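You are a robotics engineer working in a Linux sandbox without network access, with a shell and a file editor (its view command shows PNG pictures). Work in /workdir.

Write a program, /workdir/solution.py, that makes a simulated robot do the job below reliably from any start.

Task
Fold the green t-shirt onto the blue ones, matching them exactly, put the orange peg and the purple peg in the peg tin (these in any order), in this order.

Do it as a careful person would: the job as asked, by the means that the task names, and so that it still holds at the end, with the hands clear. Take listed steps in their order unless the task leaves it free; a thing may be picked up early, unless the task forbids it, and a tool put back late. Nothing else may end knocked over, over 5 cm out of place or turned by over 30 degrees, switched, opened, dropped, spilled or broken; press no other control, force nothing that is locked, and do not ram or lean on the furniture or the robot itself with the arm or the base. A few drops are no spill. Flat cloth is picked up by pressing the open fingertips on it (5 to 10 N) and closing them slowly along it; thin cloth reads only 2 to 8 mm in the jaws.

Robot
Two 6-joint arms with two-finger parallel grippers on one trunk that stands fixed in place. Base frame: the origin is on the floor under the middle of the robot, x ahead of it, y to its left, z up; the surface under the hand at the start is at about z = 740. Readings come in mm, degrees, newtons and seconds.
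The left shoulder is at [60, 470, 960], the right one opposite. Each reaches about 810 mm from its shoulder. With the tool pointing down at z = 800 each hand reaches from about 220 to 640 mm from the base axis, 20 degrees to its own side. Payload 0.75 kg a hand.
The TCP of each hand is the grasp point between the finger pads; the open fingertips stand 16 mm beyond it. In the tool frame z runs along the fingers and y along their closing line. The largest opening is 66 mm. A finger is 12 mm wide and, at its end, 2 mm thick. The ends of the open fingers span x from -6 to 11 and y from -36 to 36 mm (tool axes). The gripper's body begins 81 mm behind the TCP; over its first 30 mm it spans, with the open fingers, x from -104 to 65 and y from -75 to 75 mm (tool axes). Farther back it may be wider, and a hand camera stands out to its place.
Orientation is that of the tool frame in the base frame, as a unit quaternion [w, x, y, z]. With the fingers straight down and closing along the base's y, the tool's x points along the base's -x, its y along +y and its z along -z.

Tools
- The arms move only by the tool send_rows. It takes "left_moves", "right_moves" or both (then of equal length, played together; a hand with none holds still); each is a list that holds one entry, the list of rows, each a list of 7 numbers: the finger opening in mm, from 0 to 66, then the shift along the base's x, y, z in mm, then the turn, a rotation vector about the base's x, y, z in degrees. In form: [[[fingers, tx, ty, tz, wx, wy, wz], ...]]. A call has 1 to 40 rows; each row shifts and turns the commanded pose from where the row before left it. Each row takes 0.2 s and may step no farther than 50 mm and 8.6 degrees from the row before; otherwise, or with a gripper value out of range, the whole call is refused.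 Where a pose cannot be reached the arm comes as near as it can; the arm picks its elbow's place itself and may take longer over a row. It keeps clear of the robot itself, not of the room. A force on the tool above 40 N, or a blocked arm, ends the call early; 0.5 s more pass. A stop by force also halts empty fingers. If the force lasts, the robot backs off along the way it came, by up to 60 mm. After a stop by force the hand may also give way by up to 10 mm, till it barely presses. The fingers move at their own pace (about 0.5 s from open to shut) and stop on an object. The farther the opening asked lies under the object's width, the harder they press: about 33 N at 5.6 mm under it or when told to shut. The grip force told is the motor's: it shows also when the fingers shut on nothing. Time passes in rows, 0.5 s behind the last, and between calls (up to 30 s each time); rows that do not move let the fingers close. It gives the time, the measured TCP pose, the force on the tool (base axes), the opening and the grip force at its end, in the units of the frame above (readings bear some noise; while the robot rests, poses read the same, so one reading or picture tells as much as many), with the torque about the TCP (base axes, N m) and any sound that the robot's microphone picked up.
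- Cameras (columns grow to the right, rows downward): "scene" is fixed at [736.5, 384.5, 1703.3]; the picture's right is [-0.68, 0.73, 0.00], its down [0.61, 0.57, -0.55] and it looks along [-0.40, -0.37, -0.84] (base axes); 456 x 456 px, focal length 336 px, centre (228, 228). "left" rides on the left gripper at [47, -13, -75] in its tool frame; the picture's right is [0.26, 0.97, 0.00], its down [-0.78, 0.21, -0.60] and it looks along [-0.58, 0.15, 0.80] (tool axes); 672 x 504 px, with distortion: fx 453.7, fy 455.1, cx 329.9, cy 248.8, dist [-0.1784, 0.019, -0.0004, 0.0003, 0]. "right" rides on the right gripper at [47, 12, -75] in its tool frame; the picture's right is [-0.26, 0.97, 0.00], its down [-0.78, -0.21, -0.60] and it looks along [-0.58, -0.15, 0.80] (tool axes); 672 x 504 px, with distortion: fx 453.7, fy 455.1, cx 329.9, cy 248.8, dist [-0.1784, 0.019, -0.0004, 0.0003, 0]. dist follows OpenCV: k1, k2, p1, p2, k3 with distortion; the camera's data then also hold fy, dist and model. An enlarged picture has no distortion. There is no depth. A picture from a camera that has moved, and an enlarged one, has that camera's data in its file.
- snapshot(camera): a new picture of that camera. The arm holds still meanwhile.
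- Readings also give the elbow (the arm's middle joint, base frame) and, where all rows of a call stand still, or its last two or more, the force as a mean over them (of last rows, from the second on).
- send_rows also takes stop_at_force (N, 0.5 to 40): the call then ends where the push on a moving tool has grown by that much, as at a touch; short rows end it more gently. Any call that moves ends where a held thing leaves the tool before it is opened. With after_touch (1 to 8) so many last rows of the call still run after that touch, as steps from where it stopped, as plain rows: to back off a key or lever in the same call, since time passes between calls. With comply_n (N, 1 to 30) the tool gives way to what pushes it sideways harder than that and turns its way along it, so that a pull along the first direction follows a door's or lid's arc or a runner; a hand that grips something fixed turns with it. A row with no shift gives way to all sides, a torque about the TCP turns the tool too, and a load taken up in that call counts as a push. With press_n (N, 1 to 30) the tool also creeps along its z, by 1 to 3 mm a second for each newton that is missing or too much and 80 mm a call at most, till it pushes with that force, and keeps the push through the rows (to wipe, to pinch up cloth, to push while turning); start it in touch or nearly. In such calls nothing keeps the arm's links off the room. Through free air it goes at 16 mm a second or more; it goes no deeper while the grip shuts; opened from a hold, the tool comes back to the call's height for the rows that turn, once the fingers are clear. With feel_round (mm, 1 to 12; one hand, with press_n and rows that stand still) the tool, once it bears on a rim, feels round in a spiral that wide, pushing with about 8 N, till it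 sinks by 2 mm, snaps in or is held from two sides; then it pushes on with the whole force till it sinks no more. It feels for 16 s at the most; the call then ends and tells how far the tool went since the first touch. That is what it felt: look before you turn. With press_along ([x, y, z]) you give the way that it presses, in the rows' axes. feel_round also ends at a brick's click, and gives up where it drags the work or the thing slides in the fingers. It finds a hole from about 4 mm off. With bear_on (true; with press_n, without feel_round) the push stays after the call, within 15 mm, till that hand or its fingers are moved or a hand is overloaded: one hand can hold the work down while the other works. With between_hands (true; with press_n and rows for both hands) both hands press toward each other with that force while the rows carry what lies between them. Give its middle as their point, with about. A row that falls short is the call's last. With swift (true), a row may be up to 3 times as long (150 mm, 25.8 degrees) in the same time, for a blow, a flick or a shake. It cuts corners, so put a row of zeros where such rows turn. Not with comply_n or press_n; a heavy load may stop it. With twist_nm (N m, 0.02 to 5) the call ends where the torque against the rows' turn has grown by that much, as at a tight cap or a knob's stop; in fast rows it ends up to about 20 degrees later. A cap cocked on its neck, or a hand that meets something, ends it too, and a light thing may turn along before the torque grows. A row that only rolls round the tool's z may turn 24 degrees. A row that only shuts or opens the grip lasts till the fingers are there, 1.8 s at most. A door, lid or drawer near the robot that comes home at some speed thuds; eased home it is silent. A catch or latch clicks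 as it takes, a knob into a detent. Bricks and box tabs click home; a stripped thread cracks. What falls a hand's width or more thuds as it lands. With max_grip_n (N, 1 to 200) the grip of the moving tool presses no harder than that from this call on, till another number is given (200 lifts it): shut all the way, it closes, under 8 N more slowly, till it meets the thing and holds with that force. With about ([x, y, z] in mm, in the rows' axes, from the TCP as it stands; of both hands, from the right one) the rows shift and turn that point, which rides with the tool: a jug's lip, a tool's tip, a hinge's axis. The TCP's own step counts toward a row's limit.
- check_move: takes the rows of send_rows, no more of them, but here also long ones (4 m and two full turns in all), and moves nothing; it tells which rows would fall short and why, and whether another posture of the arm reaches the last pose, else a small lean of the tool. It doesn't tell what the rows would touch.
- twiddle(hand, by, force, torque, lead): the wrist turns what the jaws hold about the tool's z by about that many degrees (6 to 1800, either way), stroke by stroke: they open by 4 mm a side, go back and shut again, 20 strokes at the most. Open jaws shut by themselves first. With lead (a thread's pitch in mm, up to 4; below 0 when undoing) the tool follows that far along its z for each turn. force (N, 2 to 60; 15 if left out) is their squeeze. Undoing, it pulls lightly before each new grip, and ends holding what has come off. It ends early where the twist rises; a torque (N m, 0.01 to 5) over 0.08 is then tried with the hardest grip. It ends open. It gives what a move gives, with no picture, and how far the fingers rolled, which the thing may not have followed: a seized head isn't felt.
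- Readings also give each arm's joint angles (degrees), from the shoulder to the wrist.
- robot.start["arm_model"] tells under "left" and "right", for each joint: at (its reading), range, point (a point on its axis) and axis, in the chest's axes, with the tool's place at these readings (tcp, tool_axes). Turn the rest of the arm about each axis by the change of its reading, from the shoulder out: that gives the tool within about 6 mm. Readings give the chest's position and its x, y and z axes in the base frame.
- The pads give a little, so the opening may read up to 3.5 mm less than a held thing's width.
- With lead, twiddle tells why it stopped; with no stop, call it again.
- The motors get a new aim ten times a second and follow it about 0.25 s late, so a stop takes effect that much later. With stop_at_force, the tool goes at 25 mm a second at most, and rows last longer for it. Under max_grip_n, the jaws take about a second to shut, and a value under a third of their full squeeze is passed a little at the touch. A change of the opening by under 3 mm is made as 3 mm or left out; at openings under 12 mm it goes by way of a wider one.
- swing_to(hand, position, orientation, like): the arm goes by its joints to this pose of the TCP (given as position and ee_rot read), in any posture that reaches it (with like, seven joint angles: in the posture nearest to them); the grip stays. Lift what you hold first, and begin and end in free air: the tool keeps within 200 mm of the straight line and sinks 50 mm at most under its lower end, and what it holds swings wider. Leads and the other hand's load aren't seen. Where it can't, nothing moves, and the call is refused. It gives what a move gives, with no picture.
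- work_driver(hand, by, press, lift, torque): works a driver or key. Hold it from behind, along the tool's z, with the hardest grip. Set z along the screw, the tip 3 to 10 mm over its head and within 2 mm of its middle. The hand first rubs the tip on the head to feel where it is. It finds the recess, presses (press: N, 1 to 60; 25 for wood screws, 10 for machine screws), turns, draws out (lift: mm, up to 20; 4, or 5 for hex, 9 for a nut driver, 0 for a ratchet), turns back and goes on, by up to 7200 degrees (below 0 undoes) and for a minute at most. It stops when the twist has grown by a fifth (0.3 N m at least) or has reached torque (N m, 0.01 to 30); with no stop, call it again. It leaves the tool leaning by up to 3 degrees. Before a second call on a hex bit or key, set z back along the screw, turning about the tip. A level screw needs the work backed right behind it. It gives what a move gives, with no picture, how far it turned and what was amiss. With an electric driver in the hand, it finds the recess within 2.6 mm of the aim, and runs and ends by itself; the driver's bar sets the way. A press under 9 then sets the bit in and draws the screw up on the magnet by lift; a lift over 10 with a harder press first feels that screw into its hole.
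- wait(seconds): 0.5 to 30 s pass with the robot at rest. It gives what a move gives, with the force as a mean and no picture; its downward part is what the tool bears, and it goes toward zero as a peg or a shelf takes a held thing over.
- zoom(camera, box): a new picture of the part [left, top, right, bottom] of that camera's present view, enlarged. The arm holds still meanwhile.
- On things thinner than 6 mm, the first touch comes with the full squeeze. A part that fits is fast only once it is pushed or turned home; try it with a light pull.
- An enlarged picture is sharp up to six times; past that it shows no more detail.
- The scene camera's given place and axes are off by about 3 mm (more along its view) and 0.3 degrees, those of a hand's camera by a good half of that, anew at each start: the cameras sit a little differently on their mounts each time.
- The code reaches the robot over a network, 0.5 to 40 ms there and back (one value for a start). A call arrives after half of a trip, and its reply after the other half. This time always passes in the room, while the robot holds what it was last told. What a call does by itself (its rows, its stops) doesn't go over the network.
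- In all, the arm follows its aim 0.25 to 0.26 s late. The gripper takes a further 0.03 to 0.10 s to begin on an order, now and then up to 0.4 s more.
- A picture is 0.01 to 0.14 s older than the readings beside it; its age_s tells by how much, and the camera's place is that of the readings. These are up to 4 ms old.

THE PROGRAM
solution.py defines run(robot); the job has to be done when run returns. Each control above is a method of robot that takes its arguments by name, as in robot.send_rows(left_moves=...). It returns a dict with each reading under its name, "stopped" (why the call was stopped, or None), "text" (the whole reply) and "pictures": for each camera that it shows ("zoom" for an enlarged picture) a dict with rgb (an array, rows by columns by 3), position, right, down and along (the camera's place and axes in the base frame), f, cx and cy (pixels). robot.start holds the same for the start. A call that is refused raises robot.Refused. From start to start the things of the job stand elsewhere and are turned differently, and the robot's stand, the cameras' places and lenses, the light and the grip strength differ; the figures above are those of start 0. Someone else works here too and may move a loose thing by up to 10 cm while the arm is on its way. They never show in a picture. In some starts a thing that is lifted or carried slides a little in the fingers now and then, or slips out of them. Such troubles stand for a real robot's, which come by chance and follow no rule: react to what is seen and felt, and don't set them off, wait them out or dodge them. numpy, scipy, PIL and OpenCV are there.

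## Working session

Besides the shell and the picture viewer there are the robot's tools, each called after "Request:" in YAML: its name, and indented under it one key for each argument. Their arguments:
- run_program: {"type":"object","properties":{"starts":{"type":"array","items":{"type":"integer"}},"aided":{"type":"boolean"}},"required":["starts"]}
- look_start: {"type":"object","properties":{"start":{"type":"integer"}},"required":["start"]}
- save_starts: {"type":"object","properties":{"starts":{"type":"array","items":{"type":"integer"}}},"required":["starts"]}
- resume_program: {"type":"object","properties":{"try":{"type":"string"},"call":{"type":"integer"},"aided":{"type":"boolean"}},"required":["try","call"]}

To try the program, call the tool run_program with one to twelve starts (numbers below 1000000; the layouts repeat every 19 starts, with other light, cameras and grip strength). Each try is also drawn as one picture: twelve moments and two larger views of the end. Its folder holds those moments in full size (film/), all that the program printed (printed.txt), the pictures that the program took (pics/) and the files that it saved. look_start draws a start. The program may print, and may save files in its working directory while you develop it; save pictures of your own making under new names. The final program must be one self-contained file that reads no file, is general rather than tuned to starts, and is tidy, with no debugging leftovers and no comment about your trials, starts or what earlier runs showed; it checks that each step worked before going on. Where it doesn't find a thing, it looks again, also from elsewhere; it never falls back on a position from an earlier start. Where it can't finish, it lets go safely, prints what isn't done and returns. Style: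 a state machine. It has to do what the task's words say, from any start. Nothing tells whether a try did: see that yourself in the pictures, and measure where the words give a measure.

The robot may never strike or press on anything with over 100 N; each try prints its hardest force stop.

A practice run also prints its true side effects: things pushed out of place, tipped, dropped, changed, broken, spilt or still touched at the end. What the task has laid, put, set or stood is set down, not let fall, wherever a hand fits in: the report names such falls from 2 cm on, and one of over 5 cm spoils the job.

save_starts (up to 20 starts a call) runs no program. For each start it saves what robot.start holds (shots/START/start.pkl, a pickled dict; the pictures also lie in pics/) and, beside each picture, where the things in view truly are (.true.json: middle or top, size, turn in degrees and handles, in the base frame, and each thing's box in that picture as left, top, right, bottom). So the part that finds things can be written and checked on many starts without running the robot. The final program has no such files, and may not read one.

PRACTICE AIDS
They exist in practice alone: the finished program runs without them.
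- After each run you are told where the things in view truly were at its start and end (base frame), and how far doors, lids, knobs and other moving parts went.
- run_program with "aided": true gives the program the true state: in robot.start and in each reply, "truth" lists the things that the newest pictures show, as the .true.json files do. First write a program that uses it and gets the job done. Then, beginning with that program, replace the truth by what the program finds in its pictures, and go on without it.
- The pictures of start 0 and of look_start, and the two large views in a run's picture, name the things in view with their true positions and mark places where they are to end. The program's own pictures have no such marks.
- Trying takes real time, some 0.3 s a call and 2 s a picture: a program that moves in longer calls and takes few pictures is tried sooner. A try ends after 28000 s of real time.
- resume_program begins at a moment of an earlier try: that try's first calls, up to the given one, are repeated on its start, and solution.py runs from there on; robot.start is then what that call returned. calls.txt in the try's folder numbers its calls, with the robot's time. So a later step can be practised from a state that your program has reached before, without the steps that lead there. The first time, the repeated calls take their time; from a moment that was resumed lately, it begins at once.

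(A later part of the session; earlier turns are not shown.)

```bash
cd /workdir; cat dev/p4_job.py
```

```text
# ---------------------------------------------------------------- the job

PEGS = ("orange", "purple")
SHIRT_REGION = (150, 760, -480, 320)
STRIP_REGION = (160, 720, -480, 200)
PILE_REGION = (150, 600, -760, -220)
TIN_REGION = (360, 800, -700, -180)
PEG_REGIONS = ((150, 720, -160, 580), (150, 760, -720, -100))
# Looks at the open shirt: at which (u, v), with what roll and lean of the hand, leaning which way.
CALIBRATION_LOOKS = ((260, 170, -90, 35, -60), (360, 180, -45, 20, 30), (40, 150, 0, 50, -90),
                     (360, 180, 45, 20, 0), (360, 180, 45, 50, -60))

FOLDING_PLACES = ((208, -2), (204, 10), (202, 22))  # of the shirt: both hands reach every fold
SLEEVE_GRIPS = ((336, 228), (328, 223), (320, 218))  # (u, v) near a sleeve's end
SLEEVE_OPENING = 42.0
SIDE_CREASE = 95.0   # v of the side folds
HEM_CREASE = 212.0   # u about which the hem half turns
HEM_LANDING = -7.0   # v at which its middle is laid
STACK_BITE = 44.0    # how far in from its side the folded shirt is taken
STACK_GRIP = 127.0   # and how far from its fold
STACK_LEAN = 34.0
STACK_DRAW = np.array([-8.0, -27.0])  # for the cloth that the turn takes up and the arm's lag
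STACK_SKEW = -3.0    # for the collar that trails
# The turn onto the pile: share of the way across, height of the fingertips, lean of the hand.
STACK_ARC = ((0.04, 49, -35), (0.16, 87, -30), (0.32, 112, -15), (0.5, 126, 0), (0.66, 138, 15),
             (0.8, 146, 28), (0.9, 124, 38), (0.96, 92, 46), (1, 68, 50))
STROKES = ((60, 42), (57, 35), (54, 28), (52, 24))  # over the stack: height of the fingertips, length
CLOTH, BOTH_HALVES, PEG_WIDTH = 0.6, 6.3, 9.0  # the least that the jaws read on each

RELAY = spot(340, 0)          # both hands reach a peg that lies here
TIN_APPROACH = spot(520, -150)  # from here on the way to the tin is clear of the pile
PEG_CARRY = 38.0


class State(Enum):
    CALIBRATE = auto()
    INSPECT = auto()
    CLEAR_PEGS = auto()
    CENTRE_SHIRT = auto()
    FOLD_RIGHT = auto()
    FOLD_LEFT = auto()
    FOLD_HEM = auto()
    BRING_ALONGSIDE = auto()
    STACK = auto()
    CHECK_STACK = auto()
    SMOOTH_STACK = auto()
    NUDGE_STACK = auto()
    FETCH_PEG = auto()
    STOW_PEG = auto()
    CHECK_TIN = auto()
    WITHDRAW = auto()
    DONE = auto()


AFTER_STAGE = ((OPEN, State.CLEAR_PEGS), (ONE_SIDE, State.FOLD_LEFT), (STRIP, State.FOLD_HEM),
               (PACKET, State.BRING_ALONGSIDE))
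# Where the job is taken up after a move was stopped; from other states, at INSPECT.
AFTER_STOP = {State.CALIBRATE: State.CALIBRATE, State.STACK: State.CHECK_STACK,
              State.CHECK_STACK: State.CHECK_STACK, State.SMOOTH_STACK: State.CHECK_STACK,
              State.NUDGE_STACK: State.CHECK_STACK, State.FETCH_PEG: State.FETCH_PEG,
              State.STOW_PEG: State.CHECK_TIN, State.CHECK_TIN: State.CHECK_TIN,
              State.WITHDRAW: State.WITHDRAW}
MOST_VISITS = {State.INSPECT: 30, State.CLEAR_PEGS: 20, State.CENTRE_SHIRT: 14,
               State.BRING_ALONGSIDE: 12, State.FETCH_PEG: 30, State.STOW_PEG: 14,
               State.CHECK_TIN: 16, State.CHECK_STACK: 16}  # of other states, 5


class Job:
    """The state machine. Each state's method does one step and names the next state."""

    def __init__(self, robot):
        self.rig = Rig(robot)
        self.visits = Counter()
        self.attempt = 0
        self.expected = [(OPEN, SHIRT_REGION)]  # stages the shirt may be at, the likeliest first
        self.shirt = self.pile = self.tin = self.doubted_tin = self.peg = None
        self.extent = None  # of the folded shirt: its least and greatest (u, v)
        self.showing = 0.0  # how far its lower half shows past the upper
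        self.slides = 0
        self.stacked = False
        self.pegs_left = list(PEGS)

    def run(self, state=State.CALIBRATE):
        while state is not State.DONE:
            self.visits[state] += 1
            self.attempt = self.visits[state]
            if self.attempt > MOST_VISITS.get(state, 5):
                raise Trouble(f"the step {state.name} does not succeed")
            try:
                state = getattr(self, state.name.lower())()
            except Stopped:
                self.let_go()
                state = AFTER_STOP.get(state, State.INSPECT)

    def undone(self):
        shirt = [] if self.stacked else ["folding the green t-shirt neatly onto the blue ones"]
        return shirt + [f"putting the {colour} peg in the tin" for colour in self.pegs_left]

    def let_go(self):
        """Set down what the hands hold, open them and draw them clear."""
        for hand, arm in self.rig.arm.items():
            if arm.holds(CLOTH):
                with suppress(Stopped):
                    self.rig.move(hand, Step(rows=25), press=3)
            if arm.tip[2] < TABLE + 150:
                back = arm.tip + arm.turn.apply([0, 0, -35])
                with suppress(Stopped):
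                    self.rig.move(hand, Step(arm.tip, opening=np.clip(arm.width, 24, 66)), Step())
                with suppress(Stopped):
                    self.rig.move(hand, Step(back, stride=15), Step(back + 80 * UP))

    def withdraw(self):
        self.rig.park(TIN_REGION)
        return State.DONE

    # ---- finding things

    def views(self, region, height):
        """Views of a region: from the scene camera, then from a hand that looks down on it."""
        self.rig.park(region)
        yield self.rig.scene_view(region, height)
        x, y = np.mean(region[:2]), np.mean(region[2:])
        hand = "left" if y > 0 else "right"
        quarter = (region[3] - region[2]) / 4
        for across in (0, quarter, -quarter):
            tip = spot(np.clip(x - 110, 310, 450), SIDE[hand] * max(SIDE[hand] * (y + across), 20), 250)
            self.rig.travel(hand, tip, fingers_down(0, 18, 180), opening=66)
            yield self.rig.hand_view(hand, region, height)

    def find(self, name, see, regions, height):
        for region in regions:
            for view in self.views(region, height):
                found = see(view)
                if found is not None:
                    return found
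        raise Trouble(f"the {name} is not to be seen")

    def find_shirt(self, stage, region):
        return self.find("shirt", lambda view: see_shirt(view, stage), [region, SHIRT_REGION],
                         np.mean(stage.heights))

    def find_peg(self, colour):
        return self.find(colour + " peg", lambda view: see_peg(view, colour), PEG_REGIONS, 8)

    def find_tin(self):
        """The tin, its u pointing to the robot's right."""
        tin = self.find("tin", see_tin, [TIN_REGION], 30)
        return Frame(tin.x, tin.y, wrap(tin.yaw + 70, 180) - 70)

    def calibrate(self):
        """Learn how the arms' readings and the scene camera are off, from looks at the open shirt."""
        def from_scene():
            self.rig.park(SHIRT_REGION)
            view = self.rig.scene_view(SHIRT_REGION, 3)
            return None, None, view.eye, rays_to_rim(view, 90)

        frame = self.find_shirt(OPEN, SHIRT_REGION).frame
        sightings = [from_scene()]
        for u, v, roll, lean, toward in CALIBRATION_LOOKS:
            routes = {}
            for hand, side in SIDE.items():
                point = frame.at(u, side * v)
                heading = self.rig.arm[hand].heading(point)
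                turn = fingers_down(heading + side * roll, lean, heading + side * toward)
                tip = point + turn.apply(FINGERTIPS - CAMERA - 270 * CLEAR_SIGHT)
                routes[hand] = self.rig.route(hand, tip, turn, opening=66)
            self.rig.play(routes, settle=True)
            for hand, arm in self.rig.arm.items():
                view = self.rig.hand_view(hand, SHIRT_REGION, 3)
                sightings.append((hand, arm.joints, view.eye, rays_to_rim(view, 60)))
        sightings.append(from_scene())
        agreed = self.rig.calibrate([s for s in sightings if len(s[-1]) > 20], frame)
        return State.INSPECT if agreed or self.attempt >= 3 else State.CALIBRATE

    def inspect(self):
        """See how far the folding has got, and go on from there."""
        seen = []
        for stage, region in self.expected:
            shirt = see_shirt(next(self.views(region, np.mean(stage.heights))), stage)
            seen += [shirt] if shirt else []
            if shirt and shirt.share > 0.92:
                break
        self.shirt = max(seen or [self.find_shirt(*self.expected[0])], key=lambda shirt: shirt.share)
        if self.shirt.share < 0.55 or np.any(self.shirt.widths > 140):
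            raise Trouble("the shirt does not lie as it should")
        return next(state for stage, state in AFTER_STAGE if stage is self.shirt.stage)

    # ---- making room

    def room_by_tin(self, frame, grip=SLEEVE_GRIPS[0]):
        """How far the outer finger keeps from the tin's rim when it takes the right sleeve."""
        finger = [(grip[0] + u, -grip[1] - SLEEVE_OPENING - v) for u in (-18, 0, 18) for v in (0, 25)]
        return from_polygon(frame.to_base(finger), self.tin.to_base(TIN.outline))[0].min()

    def pull_needed(self):
        """The shift that brings the open shirt within reach of both hands and clear of the tin."""
        frame = self.shirt.frame
        for x, y in FOLDING_PLACES:
            pull = np.array([x - frame.x, y - frame.at(SLEEVE_GRIPS[0][0], 0)[1], 0])
            if self.room_by_tin(frame.shifted(pull)) > 15:
                break
        roomy = self.room_by_tin(frame, SLEEVE_GRIPS[-1]) > 10 or np.linalg.norm(pull) < 8
        return np.zeros(3) if roomy and abs(pull[0]) < 13 and -16 < pull[1] < 16 else pull

    def room_for(self, peg):
        """How far a peg lies from where the shirt is pulled and its left sleeve taken."""
        pull = self.pull_needed()
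        points = peg.to_base([(u, 0) for u in (-44, -22, 0, 22, 44)])
        gaps = [from_polygon(points, self.shirt.outline() + t * pull[:2])[0].min()
                for t in np.linspace(0, 1, 6)]
        u, v = SLEEVE_GRIPS[0]
        finger = self.shirt.frame.at(u, v + SLEEVE_OPENING + 4) + pull
        return min(*gaps, np.linalg.norm(points - finger[:2], axis=1).min() - 12)

    def clear_pegs(self):
        """Set aside a peg that lies in the way of the folding."""
        pegs = {colour: self.find_peg(colour) for colour in PEGS}
        self.tin = self.find_tin()
        for colour, peg in pegs.items():
            if self.room_for(peg) < 24:
                other = next(p for c, p in pegs.items() if c != colour)
                places = [Frame(x, y, peg.yaw) for x in range(300, 580, 30) for y in range(240, 540, 30)]
                places = [p for p in places if self.room_for(p) > 60 and not p.near(other, 125, 180)]
                place = min(places, key=lambda p: np.hypot(p.x - peg.x, p.y - peg.y))
                if self.pick_peg("left", colour, peg, [self.shirt.outline(), other.to_base(PEG.outline)]):
                    self.set_peg("left", place.at(0, 0))
                return State.INSPECT
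        return State.CENTRE_SHIRT

    def centre_shirt(self):
        """Slide the shirt by its leading part, under the fingertips of one hand."""
        pull = self.pull_needed()
        length = np.linalg.norm(pull)
        if length == 0 or (self.attempt > 4 and length < 30):
            return State.FOLD_RIGHT
        start = self.shirt.frame.at(SHIRT_MIDDLE, 0) + 130 * pull / length
        hand = "left" if start[1] > -70 else "right"
        arm = self.rig.arm[hand]
        self.rig.travel(hand, start + 45 * UP, fingers_down(arm.heading(start)), opening=50)
        self.touch_down(hand, start)
        self.rig.move(hand, Step(arm.aim + pull * (1 + 6 / length), stride=14), press=5)
        self.rig.move(hand, Step(np.r_[arm.tip[:2], TABLE + 60], stride=20))
        return State.INSPECT

    # ---- handling cloth

    def touch_down(self, hand, tip, force=6):
        self.rig.move(hand, Step(tip + 20 * UP, stride=20), Step(tip + 7 * UP, rows=2))
        self.rig.move(hand, Step(rows=5), press=force)

    def pinch(self, hand, grip, inward, turn, opening, bite=None, thickness=0.0, least=CLOTH):
        """Pin the cloth at grip with one finger and sweep its edge up with the other.

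        A close look first corrects the place: by the outline, or by the edge that lies bite outside.
        Returns where the grip was made, or None if the edge wasn't there or the jaws read too thin.
        """
        arm, across = self.rig.arm[hand], turn.apply([0, 1, 0])
        back = across * np.sign(across @ way(inward)) * (-1, -1, 1)
        hover = grip + back * opening / 2 + thickness / 2 * UP
        self.rig.travel(hand, hover + 65 * UP, turn, opening)
        self.rig.move(hand, Step(hover + 40 * UP, rows=2), settle=True)
        view = self.rig.hand_view(hand, around(hover, 65 + 1.25 * thickness), 5 + thickness / 3)
        shift = (see_shift(view, self.shirt.outline()) if bite is None
                 else see_edge(view, grip - bite * way(inward), inward))
        if shift is not None:
            grip = grip + shift
        elif self.attempt == 1:
            return None
        self.touch_down(hand, grip + back * opening / 2)
        closing = arm.aim + max(arm.push - 12, 0) * arm.give() * UP - back * (opening - 13) / 2
        with suppress(Stopped):
            self.rig.move(hand, Step(closing, opening=13, rows=3),
                          Step(closing - 6.5 * back * (1, 1, 0), opening=0), Step(rows=2),
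                          press=None if back[2] > 0.25 else 6)
        if arm.holds(least, 14):
            return grip
        outside = arm.tip - (bite or 0) * way(inward)
        self.rig.move(hand, Step(arm.tip + 2 * UP), Step(opening=25), Step(),
                      Step(outside + 20 * UP, stride=15), Step(outside + 90 * UP))
        return None

    def fold_side(self, hand, u, v):
        """Carry a sleeve over the body in a low arc; that side of the shirt rolls in after it."""
        frame, side, arm = self.shirt.frame, SIDE[hand], self.rig.arm[hand]
        inward, ahead = way(frame.yaw - side * 90), way(frame.yaw)
        grip = self.pinch(hand, frame.at(u, side * v), bearing(inward), fingers_down(frame.yaw),
                          SLEEVE_OPENING)
        if grip is None:
            return
        radius = v - SIDE_CREASE - 5
        arc = []
        for angle in np.radians(np.arange(22.5, 181, 22.5)):
            done = (1 - np.cos(angle)) / 2
            arc.append(Step(grip + (5 + 2 * radius * done) * inward + 20 * done ** 2 * ahead
                            + (4 + 28 * done + radius / 2 * np.sin(angle)) * UP, stride=25))
        self.rig.move(hand, *arc)
        beyond = arm.aim + 22 * inward - 8 * ahead
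        self.rig.move(hand, Step(opening=35), Step(), Step(beyond, stride=15),
                      Step(beyond + 70 * UP - 30 * way(arm.heading(beyond))))

    def fold_right(self):
        self.expected = [(ONE_SIDE, STRIP_REGION), (OPEN, SHIRT_REGION)]
        roomy = [grip for grip in SLEEVE_GRIPS if self.room_by_tin(self.shirt.frame, grip) > 10]
< truncated lines 304-310 >
...turn State.INSPECT

    def fold_hem(self):
        """Take both edges near the hem and turn that half over like a page, rolling the wrists."""
        frame = self.shirt.frame
        self.expected = [(PACKET, around(frame.at(SHIRT_LENGTH - FOLDED_LENGTH / 2, 0), 180)),
                         (STRIP, STRIP_REGION)]
        nearest = min(frame.at(0, v)[0] for v in (-70, 70))
        u = max(40, BODY_FRONT + 60 - nearest)
        first_pitch = np.clip((BODY_FRONT + 90 - nearest - u) / 2, 0, 15)
        bite = 26 if self.attempt == 1 else 33

        def turn(hand, lean, done):
            pitch = first_pitch - (first_pitch + 12) * done
            return tilt(pitch, frame.yaw + 180) * fingers_down(
                frame.yaw + SIDE[hand] * (190 * done - 12), lean, frame.yaw - SIDE[hand] * 90)

        grips = {}
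        for hand in ("right", "left"):
            inward = frame.yaw - SIDE[hand] * 90
            edge = frame.at(u, SIDE[hand] * self.shirt.half_width(u))
            grip = self.pinch(hand, edge + bite * way(inward), inward, turn(hand, 5, 0), bite + 21, bite)
            if grip is None:
                self.release_edges(grips)
                return State.INSPECT
            grips[hand] = grip - 5 * way(inward)
            self.rig.move(hand, Step(grips[hand] + 16 * UP + 6 * way(frame.yaw), turn(hand, 48, 0), rows=9))
        radius = HEM_CREASE - u
        astray = frame.to_own(sum(grips.values()) / 2)[1] - HEM_LANDING
        arcs = {hand: [] for hand in grips}
        for angle in range(15, 181, 15):
            done, rise = angle / 180, np.sin(np.radians(angle))
            shift = ((6 * (1 - done) + radius * (1 - np.cos(np.radians(angle)))) * way(frame.yaw)
                     - astray * done * way(frame.yaw + 90) + (16 + 19 * done + 0.65 * radius * rise) * UP)
            for hand, grip in grips.items():
                arcs[hand].append(Step(grip + shift, turn(hand, 48 + 32 * rise, done)))
        try:
            self.rig.play(arcs)
        except Stopped:
            reached = np.argmin([np.linalg.norm(step.tip - self.rig.arm["right"].tip) for step in arcs["right"]])
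            self.rig.play({hand: arc[reached::-1] for hand, arc in arcs.items()})
        self.release_edges(grips)
        return State.INSPECT

    def release_edges(self, hands):
        paths = {}
        for hand in hands:
            place, out = self.rig.arm[hand].aim, way(self.shirt.frame.yaw + SIDE[hand] * 85)
            paths[hand] = [Step(opening=24), Step(), Step(place + 45 * out + 18 * UP, stride=15),
                           Step(place + 80 * out + 90 * UP)]
        if paths:
            self.rig.play(paths)

    def bring_alongside(self):
        """Slide the folded shirt under the fingertips to the pile's side."""
        self.pile = self.find("pile", see_pile, [PILE_REGION], 25)
        if self.shirt.frame.near(self.pile, FOLDED_WIDTH + 90, 180):
            self.pile = see_pile(self.rig.overhead_view("right", self.pile, 30)) or self.pile
            view = self.rig.overhead_view("right", self.shirt.frame, 20)
            self.shirt = see_shirt(view, PACKET) or self.shirt
            self.extent = see_extent(view, self.shirt.frame)
        frame, arm = self.shirt.frame, self.rig.arm["right"]
        start, goal = frame.at(0, 0), self.pile.at(0, FOLDED_WIDTH + 15)
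        goal[0] = max(goal[0], BODY_FRONT + FOLDED_LENGTH / 2 + 12)
        angle, length = self.pile.yaw - frame.yaw, np.linalg.norm(goal - start)
        self.expected = [(PACKET, around((start + goal) / 2, 180 + length / 2))]
        if self.extent is not None and length < 22 + 3 * self.slides and abs(angle) < 6 + self.slides:
            return State.STACK
        self.slides += 1
        yaw = arm.heading(start) - angle / 2
        self.rig.travel("right", start + 70 * UP, fingers_down(yaw), opening=66)
        self.touch_down("right", start + 12 * UP, force=8)
        level, steps = (arm.aim[2] - TABLE) * UP, []
        end = goal + level + 12 * (goal - start) / length
        if start[0] > end[0] + 60:
            steps = [Step(spot(end[0] + 30, max(start[1] - 80, end[1])) + level, stride=15)]
        self.rig.move("right", *steps, Step(end, fingers_down(yaw + angle), stride=15), press=8)
        self.rig.move("right", Step(np.r_[arm.tip[:2], TABLE + 80], stride=20))
        self.expected = [(PACKET, around(goal, 180))]
        return State.INSPECT

    def stack(self):
        """Take the folded shirt by its far side and turn it over onto the pile like a page."""
        shirt, frame, pile, arm = self.shirt, self.shirt.frame, self.pile, self.rig.arm["right"]
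        fold, half = self.extent[0, 0], np.ptp(self.extent[:, 1]) / 2
        bite = STACK_BITE + 3 * min(self.attempt - 1, 2)
        if self.pinch("right", frame.at(fold + STACK_GRIP, shirt.widths[0] - bite), frame.yaw - 90,
                      fingers_down(frame.yaw, STACK_LEAN, frame.yaw - 90), 66, bite, thickness=40,
                      least=BOTH_HALVES if self.attempt < 3 else CLOTH) is None:
            return State.INSPECT
        start = pile.to_own(arm.aim)
        end = STACK_DRAW + (self.fold_on_pile() + frame.to_own(arm.tip)[0] - fold, bite - half)
        arc = []
        for done, height, lean in STACK_ARC:
            place, yaw = start + (end - start) * (min(done / 0.66, 1), done), pile.yaw + STACK_SKEW * done
            arc.append(Step(pile.at(*place, height), fingers_down(yaw, lean, yaw + 90), stride=16))
        self.rig.move("right", *arc[:-1], settle=True)
        self.rig.move("right", arc[-1])
        back = arm.aim_turn.apply([0, 0, -1])
        self.rig.move("right", Step(opening=24), Step(), Step(arm.aim + 55 * back - 15 * UP, stride=15),
                      Step(arm.aim + 80 * back + 60 * UP))
        return State.CHECK_STACK

    def fold_on_pile(self):
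        """The u at which the fold is to lie: the shirt centred, unless it would touch the trunk."""
        return max(-np.ptp(self.extent[:, 0]) / 2, BODY_FRONT + 10 + 1.3 * abs(self.pile.yaw) - self.pile.x)

    def offset_on_pile(self):
        return np.array([self.extent[0, 0] - self.fold_on_pile(), self.extent[:, 1].mean()])

    def check_stack(self):
        """Measure from above how the green shirt lies on the blue ones."""
        view = self.rig.overhead_view("right", self.pile, 55)
        pile = see_pile_again(view, self.pile)
        extent = see_extent(view, pile)
        if extent is None or np.any(np.abs(extent.mean(0)) > FOLDED / 2):
            return State.INSPECT
        self.pile, self.extent, self.showing = pile, extent, see_lower_half(view, pile)
        strokes, nudges = self.visits[State.SMOOTH_STACK], self.visits[State.NUDGE_STACK]
        if self.showing > (10 if strokes else 5) and strokes < len(STROKES):
            return State.SMOOTH_STACK
        if np.any(np.abs(self.offset_on_pile()) > (14, 8)) and nudges < 3:
            return State.NUDGE_STACK
        off = np.abs(np.abs(extent) - FOLDED / 2).max()
        if off > 40:
            raise Trouble(f"the green shirt lies {off:.0f} mm off an edge of the pile")
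        self.stacked = True
        return State.FETCH_PEG

    def over_stack(self, u, v):
        """Bring the open fingertips over a point of the pile, one behind the other along it."""
        tip = self.pile.at(u, v, 115)
        side = np.sign(wrap(self.pile.yaw + 180 - self.rig.arm["right"].heading(self.pile.at(0, 0))))
        self.rig.travel("right", tip, fingers_down(self.pile.yaw + 90 * side), opening=66)

    def smooth_stack(self):
        """Stroke the upper half lightly toward the side that was held, till it covers the lower."""
        height, length = STROKES[self.attempt - 1]
        end = self.extent[0, 1] + 18
        self.over_stack(-20, end + length)
        self.rig.move("right", Step(self.pile.at(-20, end + length, height), stride=15), settle=True)
        self.rig.move("right", Step(self.pile.at(-20, end, height), stride=8),
                      Step(self.pile.at(-20, end, 115), stride=20))
        return State.CHECK_STACK

    def nudge_stack(self):
        """Slide the whole green shirt on the pile, pressing on its leading part."""
        offset, arm = self.offset_on_pile(), self.rig.arm["right"]
        ahead = -offset / np.linalg.norm(offset)
        start = self.extent.mean(0) + (20, 40) * ahead
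        self.over_stack(*start)
        self.touch_down("right", self.pile.at(*start, 50), force=4)
        pull = self.pile.at(*(7 * ahead - offset)) - self.pile.at(0, 0)
        self.rig.move("right", Step(arm.aim + pull, stride=6), press=4)
        self.rig.move("right", Step(np.r_[arm.tip[:2], TABLE + 115], stride=20))
        return State.CHECK_STACK

    # ---- handling pegs

    def peg_grip(self, hand, peg, obstacles):
        """Where along a peg, and with what turn, the hand takes it with most room."""
        def room(along):
            fingers = peg.to_base([(along, v) for v in (-24, 24)])
            gaps = [from_polygon(fingers, outline)[0].min() for outline in obstacles]
            return min(*gaps, peg.at(along, 0)[0] - BODY_FRONT - 35, 20) - abs(along) / 10

        tip = peg.at(max((0, -10, 10, -20, 20), key=room), 0, 3)
        heading = self.rig.arm[hand].heading(tip)
        yaw = heading + wrap(peg.yaw - heading, 180)
        turns = [fingers_down(yaw, lean, 180) for lean in (0, 8, 16, 24)]
        return tip, next((turn for turn in turns if clears_body(tip, turn)), turns[-1])

    def pick_peg(self, hand, colour, peg, obstacles=()):
        """Take a peg up off the table. False if it is no longer there or was missed."""
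        arm = self.rig.arm[hand]
        for _ in range(4):
            tip, turn = self.peg_grip(hand, peg, obstacles)
            self.rig.travel(hand, tip + 75 * UP, turn, opening=46)
            self.rig.move(hand, Step(tip + 50 * UP, rows=2), settle=True)
            expected, peg = peg, see_peg(self.rig.hand_view(hand, around(tip, 150), 8), colour)
            if peg is None:
                return False
            if peg.near(expected, 20, 15):
                break
        tip, turn = self.peg_grip(hand, peg, obstacles)
        self.rig.move(hand, Step(tip + 30 * UP, turn, rows=2))
        self.touch_down(hand, tip, force=3)
        tip[2] = arm.tip[2] + 4
        slant = abs(arm.turn.apply([0, 1, 0])[2])
        self.rig.move(hand, Step(tip, rows=2), Step(tip - 12 * slant * UP, opening=22, rows=2),
                      Step(opening=0), Step())
        if arm.holds(PEG_WIDTH):
            clear = np.r_[max(tip[0], BODY_FRONT + 90), tip[1:]]
            self.rig.move(hand, Step(tip + 12 * UP, rows=2), Step(clear + 12 * UP, stride=20),
                          Step(clear + PEG_CARRY * UP, rows=2))
        if arm.holds(PEG_WIDTH):
            return True
        self.rig.move(hand, Step(opening=46), Step(arm.aim + 70 * UP))
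        return False

    def set_peg(self, hand, place):
        """Carry the peg low to a place on the table and set it down there."""
        arm = self.rig.arm[hand]
        legs = 1 + int(np.linalg.norm(place - arm.aim) / 200)
        for waypoint in np.linspace(arm.aim, place + PEG_CARRY * UP, legs + 1)[1:]:
            self.rig.move(hand, Step(waypoint, stride=30), settle=True)
        if arm.holds(PEG_WIDTH):
            self.touch_down(hand, place + 5 * UP, force=3)
        self.release_peg(hand)

    def release_peg(self, hand):
        arm = self.rig.arm[hand]
        level = np.r_[arm.aim[:2], arm.tip[2]]
        self.rig.move(hand, Step(level), Step(opening=22), Step(level + 25 * UP, rows=2),
                      Step(level + 85 * UP, stride=30))

    def fetch_peg(self):
        """Bring the next peg to where the right hand reaches it."""
        pegs = {colour: self.find_peg(colour) for colour in self.pegs_left}
        reach = {colour: np.linalg.norm((peg.at(0, 0) - self.rig.arm["right"].shoulder)[:2])
                 for colour, peg in pegs.items()}
        self.pegs_left.sort(key=reach.get)
        colour, *others = self.pegs_left
        self.peg = colour, pegs[colour], [pegs[other].to_base(PEG.outline) for other in others]
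        if reach[colour] < 590 or pegs[colour].y < 0:
            return State.STOW_PEG
        if self.pick_peg("left", *self.peg):
            self.set_peg("left", RELAY)
        return State.FETCH_PEG

    def stow_peg(self):
        """Set the next peg down in the tin, lengthwise, each peg on its own side."""
        colour, peg, obstacles = self.peg
        arm, across = self.rig.arm["right"], 10 if len(self.pegs_left) > 1 else -10
        self.tin = tin = self.find_tin()
        if not self.pick_peg("right", colour, peg, obstacles + [tin.to_base(TIN.outline)]):
            return State.FETCH_PEG
        if arm.aim[1] > TIN_APPROACH[1]:
            self.rig.travel("right", TIN_APPROACH + PEG_CARRY * UP, fingers_down(tin.yaw), height=PEG_CARRY)
        self.rig.travel("right", tin.at(-52, across, 72), fingers_down(tin.yaw), height=72)
        seen = see_tin_again(self.rig.hand_view("right", around(tin.at(0, 0), 130), TIN.high), tin)
        if seen is None and not (self.doubted_tin and self.doubted_tin.near(tin, 8, 5)):
            self.doubted_tin = tin
            return self.take_peg_back()
        self.tin = tin = seen or tin
        self.rig.move("right", Step(tin.at(0, across, 76), fingers_down(tin.yaw), stride=20),
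                      Step(tin.at(0, across, 60), rows=3), settle=True)
        self.rig.move("right", Step(rows=20), press=3)
        if arm.tip[2] > TABLE + 32:
            return self.take_peg_back()
        self.release_peg("right")
        return State.CHECK_TIN

    def take_peg_back(self):
        """Lay the peg down on the free table, to look again with empty hands."""
        self.rig.move("right", Step(np.r_[self.rig.arm["right"].aim[:2], TABLE + 76], stride=20),
                      Step(TIN_APPROACH + 76 * UP), Step(TIN_APPROACH + PEG_CARRY * UP))
        self.set_peg("right", TIN_APPROACH)
        return State.FETCH_PEG

    def check_tin(self):
        """Look into the tin, and count what is not seen in it as still to be put there."""
        for _ in range(2):
            self.rig.travel("right", self.tin.at(-55, 0, 150), fingers_down(self.tin.yaw), opening=66)
            view = self.rig.hand_view("right", around(self.tin.at(0, 0), 130), TIN.high)
            tin = see_tin_again(view, self.tin)
            if tin is not None:
                break
            self.tin = self.find_tin()
        self.pegs_left = [c for c in self.pegs_left if not see_in_tin(view, tin or self.tin, c)]
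        return State.FETCH_PEG if self.pegs_left else State.WITHDRAW


def run(robot):
    job = Job(robot)
    try:
        job.run()
    except (Trouble, robot.Refused) as trouble:
        with suppress(Trouble, robot.Refused):
            job.let_go()
        print(f"Stopped because {trouble}. Not done: {', '.join(job.undone()) or 'parking the hands'}.")
```

```bash
cd /workdir; cat dev/p1_base.py dev/p2_see.py
```

```text
"""Fold the green t-shirt onto the pile of blue ones, then put both pegs in the tin.

Lengths are in mm and angles in degrees, in the robot's base frame unless said otherwise.
"""
from collections import Counter
from contextlib import suppress
from dataclasses import dataclass
from enum import Enum, auto
from itertools import zip_longest

import cv2
import numpy as np
from scipy.optimize import least_squares
from scipy.spatial.transform import Rotation

TABLE = 740.0
UP = np.array([0.0, 0.0, 1.0])
SIDE = {"left": 1, "right": -1}
BODY_FRONT, BODY_HEIGHTS = 180.0, (776.0, 840.0)  # the robot's trunk overhangs the table


class Trouble(Exception):
    """The job cannot be carried on."""


class Stopped(Exception):
    """A move ended early: the tool met something, or what it held slipped out."""


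# ---------------------------------------------------------------- geometry

def way(angle):
    """The level unit vector at this angle from the base's x."""
    return np.array([np.cos(np.radians(angle)), np.sin(np.radians(angle)), 0.0])


def bearing(vector):
    return float(np.degrees(np.arctan2(vector[1], vector[0])))


def wrap(angle, period=360):
    return (angle + period / 2) % period - period / 2


def spot(x, y, height=0.0):
    return np.array([x, y, TABLE + height])


def tilt(lean, toward):
    """The rotation that swings downward fingers by lean toward a direction."""
    return Rotation.from_rotvec(np.radians(lean) * way(toward - 90))


def fingers_down(yaw=0.0, lean=0.0, toward=0.0):
    """Fingers pointing down and closing across the direction yaw, then leaned."""
    return tilt(lean, toward) * Rotation.from_euler("yz", [180, yaw], degrees=True)


@dataclass
class Frame:
    """A thing's own axes on the table: u along its yaw, v to the left of that."""
    x: float
    y: float
    yaw: float

    def at(self, u, v, height=0.0):
        return spot(self.x, self.y, height) + u * way(self.yaw) + v * way(self.yaw + 90)

    def axes(self):
        return np.array([way(self.yaw)[:2], way(self.yaw + 90)[:2]])

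    def to_base(self, points):
        return np.asarray(points) @ self.axes() + (self.x, self.y)

    def to_own(self, points):
        return (np.asarray(points)[..., :2] - (self.x, self.y)) @ self.axes().T

    def shifted(self, by):
        return Frame(self.x + by[0], self.y + by[1], self.yaw)

    def near(self, other, gap, angle):
        """Whether another frame lies as this one does, end for end or not."""
        return (np.hypot(self.x - other.x, self.y - other.y) < gap
                and abs(wrap(self.yaw - other.yaw, 180)) < angle)


def from_polygon(points, polygon):
    """For each point: how far it lies outside a clockwise polygon, and the nearest side's way."""
    sides = np.roll(polygon, -1, axis=0) - polygon
    lengths = np.linalg.norm(sides, axis=1) + 1e-9
    ways = sides / lengths[:, None]
    offsets = np.asarray(points, float)[:, None, :2] - polygon
    along = np.clip((offsets * ways).sum(-1), 0, lengths)
    gaps = np.linalg.norm(offsets - along[..., None] * ways, axis=-1)
    across = ways[:, 0] * offsets[..., 1] - ways[:, 1] * offsets[..., 0]
    nearest = (gaps - 1e-6 * np.abs(across)).argmin(1)
    each = np.arange(len(offsets))
    return np.copysign(gaps[each, nearest], across[each, nearest]), ways[nearest]


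# ---------------------------------------------------------------- the things' shapes

SHIRT_LENGTH = 451.0
SHIRT_MIDDLE = 235.0
NECK = [(440, 65), (451, 54), (440, 35), (434, 12)]
OPEN_SIDE = [(0, 166.5), (264, 167), (247, 203), (337, 258), (346, 252), (409, 140)]
FOLDED_LENGTH, FOLDED_WIDTH = FOLDED = np.array([229.0, 189.0])


def mirrored(left, right=None):
    """A clockwise outline from its left half, listed from back to front."""
    return np.array(left + [(u, -v) for u, v in reversed(right or left)], float)


@dataclass
class Solid:
    """A thing whose outline, in its own frame, stands between two heights."""
    outline: np.ndarray
    low: float
    high: float
    grounds: tuple = ("wood",)

    @property
    def size(self):
        return np.ptp(self.outline, axis=0)


PILE = Solid(mirrored([(-112, 72), (-100, 85), (82, 88), (95, 62), (106, 50), (97, 22)]), 7, 36)
TIN = Solid(mirrored([(-64, 35), (-57, 42), (57, 42), (64, 35)]), 4, 45)
PEG = Solid(mirrored([(-43, 7.5), (43, 7.5)]), 3, 13, ("wood", "green", "blue"))


def folded_side(near, far):
    """A side folded in, by its half width at the hem and at the shoulder."""
    return [(0, near), (440 - (far - 65) * 0.42, far)]


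def open_shape():
    """The shirt's outline in its own frame: u from the hem to the collar."""
    return mirrored(OPEN_SIDE + NECK)


def one_side_shape(near, far):
    return mirrored(OPEN_SIDE + NECK, folded_side(near, far) + NECK)


def strip_shape(near, far):
    return mirrored(folded_side(near, far) + NECK)


def packet_shape(half_width):
    """The fully folded shirt, about its middle."""
    collar = [(u - SHIRT_LENGTH + FOLDED_LENGTH / 2, v)
              for u, v in folded_side(0, half_width)[1:] + NECK]
    return mirrored([(-FOLDED_LENGTH / 2, half_width)] + collar)


@dataclass
class Stage:
    """A stage of the folding: the outline, how many half widths it takes, its edges' heights."""
    shape: callable
    widths: int
    heights: tuple


OPEN = Stage(open_shape, 0, (2, 4))
ONE_SIDE = Stage(one_side_shape, 2, (3, 7))
STRIP = Stage(strip_shape, 2, (5, 13))
PACKET = Stage(packet_shape, 1, (6, 19))


# ---------------------------------------------------------------- seeing

def project(picture, points):
    """The pixels at which points show in a picture (far outside it if they don't)."""
    rays = np.asarray(points, float) - picture["position"]
    depth = np.maximum(rays @ picture["along"], 1e-3)
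    x, y = rays @ picture["right"] / depth, rays @ picture["down"] / depth
    if picture.get("dist") is not None:
        k1, k2, p1, p2, k3 = picture["dist"]
        r2 = np.minimum(x * x + y * y, 1.6)
        gain = 1 + r2 * (k1 + r2 * (k2 + r2 * k3))
        x, y = (x * gain + 2 * p1 * x * y + p2 * (r2 + 2 * x * x),
                y * gain + 2 * p2 * x * y + p1 * (r2 + 2 * y * y))
    return np.stack([picture["cx"] + picture["f"] * x,
                     picture["cy"] + picture.get("fy", picture["f"]) * y], -1)


def corrected(picture, shift, turn):
    """The picture with its camera's place and axes put right."""
    axes = {name: turn.apply(np.array(picture[name], float)) for name in ("right", "down", "along")}
    return {**picture, **axes, "position": picture["position"] + shift}


def around(point, reach):
    """A square region of the table: (least x, most x, least y, most y)."""
    return point[0] - reach, point[0] + reach, point[1] - reach, point[1] + reach


def distance_to(mask):
    return cv2.distanceTransform(np.uint8(~mask), cv2.DIST_L2, 3)


class TopView:
    """A picture redrawn from straight above, a pixel to the mm, and sorted by colour."""

    def __init__(self, picture, region, height):
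        self.eye = np.asarray(picture["position"], float)
        self.z = TABLE + height
        x, y = np.mgrid[region[0]:region[1], region[2]:region[3]]
        self.corner = np.array([region[0], region[2]])
        pixels = np.float32(project(picture, np.dstack([x, y, np.full(x.shape, self.z)])) - 0.5)
        size = np.array(picture["rgb"].shape[1::-1])
        seen = ((pixels > 1) & (pixels < size - 2)).all(-1)
        for z in BODY_HEIGHTS:
            seen &= x + (self.eye[0] - x) * max(z - self.z, 0) / (self.eye[2] - self.z) > BODY_FRONT
        pixels = np.clip(pixels, 0, size - 1).astype(np.float32)
        self.rgb = cv2.remap(picture["rgb"], pixels, None, cv2.INTER_LINEAR)
        smooth = cv2.GaussianBlur(np.float32(self.rgb) / 255, (0, 0), 1.0)
        hue, depth, light = cv2.split(cv2.cvtColor(smooth, cv2.COLOR_RGB2HSV))
        self.hue = hue = (hue + 25) % 360 - 25

        def tint(low, high, least_depth, least_light):
            return seen & (hue > low) & (hue < high) & (depth > least_depth) & (light > least_light)

        lit_wood = tint(24, 66, 0.2, 0.42)

        def of_wood(values, otherwise):
            return np.median(values[lit_wood]) if lit_wood.any() else otherwise

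        redness = np.log((smooth[..., 0] + 0.02) / (smooth[..., 1] + 0.02))
        shade = np.clip((0.92 - light / of_wood(light, 0.8)) / 0.22, 0, 1)
        ruddy = redness > of_wood(redness, 0.2) + 0.19 + 0.12 * shade
        usual = of_wood(depth, 0.4)
        self.colour = {
            "green": tint(72, 165, 0.25, 0.09),
            "blue": tint(195, 240, 0.24, 0.07),
            "purple": tint(250, 335, 0.22, 0.12),
            "red": tint(-25, 14, 0.45, 0.12),
            "orange": tint(5, 36, 0.45, 0.2) & ruddy,
            "wood": tint(13, 66, 0.55 * usual, 0.42) | tint(13, 66, 0.8 * usual, 0.16),
        }

    def patches(self, colour, least_area):
        """The patches of a colour, holes filled, the largest first."""
        mask = cv2.morphologyEx(np.uint8(self.colour[colour]), cv2.MORPH_OPEN, np.ones((3, 3)))
        mask = cv2.morphologyEx(mask, cv2.MORPH_CLOSE, np.ones((5, 5)))
        rims = cv2.findContours(mask, cv2.RETR_EXTERNAL, cv2.CHAIN_APPROX_NONE)[0]
        rims = sorted((r for r in rims if cv2.contourArea(r) >= least_area),
                      key=cv2.contourArea, reverse=True)
        return [cv2.drawContours(np.zeros_like(mask), [r], -1, 1, -1) > 0 for r in rims]

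    def all_patches(self, colour, least_area):
        return np.any([np.zeros(self.hue.shape, bool), *self.patches(colour, least_area)], axis=0)

    def points(self, mask):
        return np.argwhere(mask) + self.corner

    def rim(self, patch, grounds=("wood",)):
        """Points where a patch truly ends: not where the robot or the picture's edge cuts it."""
        ground = np.any([self.colour[g] for g in grounds], axis=0) & ~patch
        ground = cv2.morphologyEx(np.uint8(ground), cv2.MORPH_OPEN, np.ones((4, 4))) > 0
        to_patch, to_ground = distance_to(patch), distance_to(ground)
        own = to_patch <= to_ground
        return self.points(own & (distance_to(~own) < 1.2) & (to_ground < 7)).astype(float)

    def silhouette(self, solid, frame):
        """The outline that a solid has in this view: each side from its foot or from its top."""
        corners = frame.to_base(solid.outline)
        ends = np.stack([corners, np.roll(corners, -1, axis=0)], 1) - self.eye[:2]
        (ax, ay), (bx, by) = ends.transpose(1, 2, 0)
        height = np.where(ay * bx > ax * by, solid.high, solid.low)
        scale = (self.eye[2] - self.z) / (self.eye[2] - TABLE - height)
        return (self.eye[:2] + ends * scale[:, None, None]).reshape(-1, 2)


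@dataclass
class Fit:
    """An outline laid over rim points."""
    values: np.ndarray  # x, y, yaw and whatever else was left free
    share: float        # of the points that lie on the outline
    hold: float         # mm of rim that fix it in its loosest direction

    @property
    def frame(self):
        return Frame(*self.values[:3])


def fit_outline(points, outline, guesses, near=6.0):
    """Lay outline(*values) over the points from each guess; all its sides may shrink a little."""
    if len(points) < 36:
        return Fit(np.array(guesses[0], float), 0.0, 0.0)
    every = max(3.0, len(points) / 250)
    points = np.random.default_rng(0).permutation(points)[:int(len(points) / every)]

    def misses(values, guess):
        gaps = from_polygon(points, outline(*values[:-1]))[0] - values[-1]
        return np.r_[gaps, 0.03 * (values[:-1] - guess), [0.15 * values[-1]] * 100]

    results = []
    for guess in guesses:
        values = np.r_[guess, 0.0]
        for scale in (4 * near, near / 2):
            result = least_squares(misses, values, loss="cauchy", f_scale=scale,
                                   max_nfev=30, args=(guess,))
            values = result.x
        results.append(result)
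    best = min(results, key=lambda result: result.cost).x
    gaps, ways = from_polygon(points, outline(*best[:-1]))
    on = ways[np.abs(gaps - best[-1]) < near]
    return Fit(best[:-1], len(on) / len(points), every * np.linalg.eigvalsh(on.T @ on)[0])


def see_solid(view, colour, solid, yaws=None):
    """The frame of a solid of this colour, or None. Without yaws it may lie any way."""
    length, width = solid.size
    for patch in view.patches(colour, length * width / 4)[:4]:
        points = view.points(patch)
        if len(points) > 3.5 * length * width:
            continue
        axis = bearing(np.linalg.eigh(np.cov(points.T))[1][:, 1])
        guesses = [(*(points.mean(0) + shift * way(yaw)[:2]), yaw)
                   for yaw in yaws or (axis, axis + 45, axis + 90, axis + 135) for shift in (-20, 20)]
        fit = fit_outline(view.rim(patch, solid.grounds),
                          lambda *v: view.silhouette(solid, Frame(*v)), guesses, min(7, width / 3.5))
        if fit.share > 0.6 and fit.hold > width / 4:
            return Frame(*fit.values[:2], wrap(fit.values[2], 180))
    return None


def see_peg(view, colour):
    return see_solid(view, colour, PEG)


def see_pile(view):
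    return see_solid(view, "blue", PILE, yaws=(-15, 15))


def see_pile_again(view, pile):
    """The pile's frame, shifted as far as blue shows beyond where the pile was thought to end."""
    points = view.points(view.all_patches("blue", 200))
    points = view.eye[:2] + (points - view.eye[:2]) * (view.eye[2] - TABLE - PILE.high) / (view.eye[2] - view.z)
    own = np.r_[pile.to_own(points), [FOLDED / 2, -FOLDED / 2]]
    return Frame(*pile.at(*own.min(0) + own.max(0))[:2], pile.yaw)


def see_tin(view):
    return see_solid(view, "red", TIN)


def see_tin_again(view, tin):
    """The tin's frame from the part of it that shows past the fingers, or None if it has gone."""
    fit = fit_outline(view.rim(view.all_patches("red", 120)),
                      lambda *v: view.silhouette(TIN, Frame(*v)), [(tin.x, tin.y, tin.yaw)], near=4.0)
    return fit.frame if fit.share > 0.7 and fit.hold > 12 and fit.frame.near(tin, 25, 12) else None


def see_in_tin(view, tin, colour):
    """Whether a peg shows through the tin's mouth, in a view drawn at the height of its rim."""
    peg, red = view.colour[colour], view.colour["red"]
    if colour == "orange" and red.any():
        peg = peg & (view.hue > np.median(view.hue[red]) + 7)
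    points = view.points(cv2.morphologyEx(np.uint8(peg), cv2.MORPH_OPEN, np.ones((3, 3))) > 0)
    return (np.abs(tin.to_own(points)) < TIN.size / 2 - 4).all(1).sum() > 120


def see_extent(view, frame):
    """The least and the greatest (u, v) of the folded shirt in a frame, or None."""
    patches = view.patches("green", FOLDED_LENGTH * FOLDED_WIDTH / 3)
    return np.percentile(frame.to_own(view.points(patches[0])), (0.05, 99.95), axis=0) if patches else None


def see_lower_half(view, pile):
    """How far the folded shirt's lower half shows at its right side, by the upper half's shadow."""
    u, v = np.mgrid[-70:65, -150:0]
    pixels = np.float32(pile.to_base(np.dstack([u, v])) - view.corner)[..., ::-1].copy()
    inside = cv2.remap(np.uint8(view.all_patches("green", 1500)), pixels, None, cv2.INTER_NEAREST)
    light = cv2.remap(cv2.GaussianBlur(np.log(view.rgb[..., 1] + 8.0), (0, 0), 0.8), pixels, None,
                      cv2.INTER_LINEAR)
    edge = np.polyval(np.polyfit(u[:, 0], inside.argmax(1), 2), u[:, 0])
    inward = np.clip(edge.astype(int)[:, None] + np.arange(3, 42), 0, light.shape[1] - 1)
    light = np.take_along_axis(light, inward, 1)
    rise = cv2.blur(light[:, 4:] - light[:, :-4], (1, 15))
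    return np.median(np.where(rise.max(1) > 0.15, rise.argmax(1) + 5, 0))


def shirt_rim(view):
    return view.rim(view.all_patches("green", 1500), ("wood", "blue"))


def rays_to_rim(view, most):
    """Rays from the camera to points on the shirt's rim, leaving out those seen at a slant."""
    rim = shirt_rim(view)
    rays = np.c_[rim, np.full(len(rim), view.z)] - view.eye
    rays = rays[np.linalg.norm(rays, axis=1) < -2 * rays[:, 2]]
    return np.random.default_rng(0).permutation(rays)[:most]


@dataclass
class Shirt:
    """The shirt as it lies: its stage, frame and half widths, and how much of its rim fits those."""
    stage: Stage
    frame: Frame
    widths: np.ndarray
    share: float

    def outline(self):
        return self.frame.to_base(self.stage.shape(*self.widths))

    def half_width(self, u):
        return float(np.interp(u, *self.stage.shape(*self.widths)[:2].T))


def see_shirt(view, stage):
    """The shirt, taken to be at this stage, or None if too little of it shows."""
    def outline(x, y, yaw, *widths):
        return view.silhouette(Solid(stage.shape(*widths), *stage.heights), Frame(x, y, yaw))

    points = shirt_rim(view)
    if len(points) < 180:
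        return None
    widths = [FOLDED_WIDTH / 2] * stage.widths
    usual = stage.shape(*widths)
    centre = (usual.min(0) + usual.max(0)) / 2
    middle = (points.min(0) + points.max(0)) / 2
    guesses = [(*(middle - Frame(0, 0, yaw).to_base(centre)), yaw, *widths) for yaw in (-15, 0, 15)]
    fit = fit_outline(points, outline, guesses, near=8.0)
    return Shirt(stage, fit.frame, fit.values[3:], fit.share) if fit.hold > 40 else None


def see_edge(view, edge, inward):
    """The shift from the point edge to where the shirt's rim runs in a close view, or None."""
    depth, along = Frame(*edge[:2], inward).to_own(shirt_rim(view)).T
    near = (np.abs(along) < 40) & (np.abs(depth) < 45)
    return np.median(depth[near]) * way(inward) if near.sum() > 15 else None


def see_shift(view, outline):
    """The shift from the outline to where the shirt's rim runs in a close view, or None."""
    fit = fit_outline(shirt_rim(view), lambda x, y: outline + (x, y), [(0.0, 0.0)])
    return np.r_[fit.values, 0] if fit.share > 0.5 and np.linalg.norm(fit.values) < 40 else None
```

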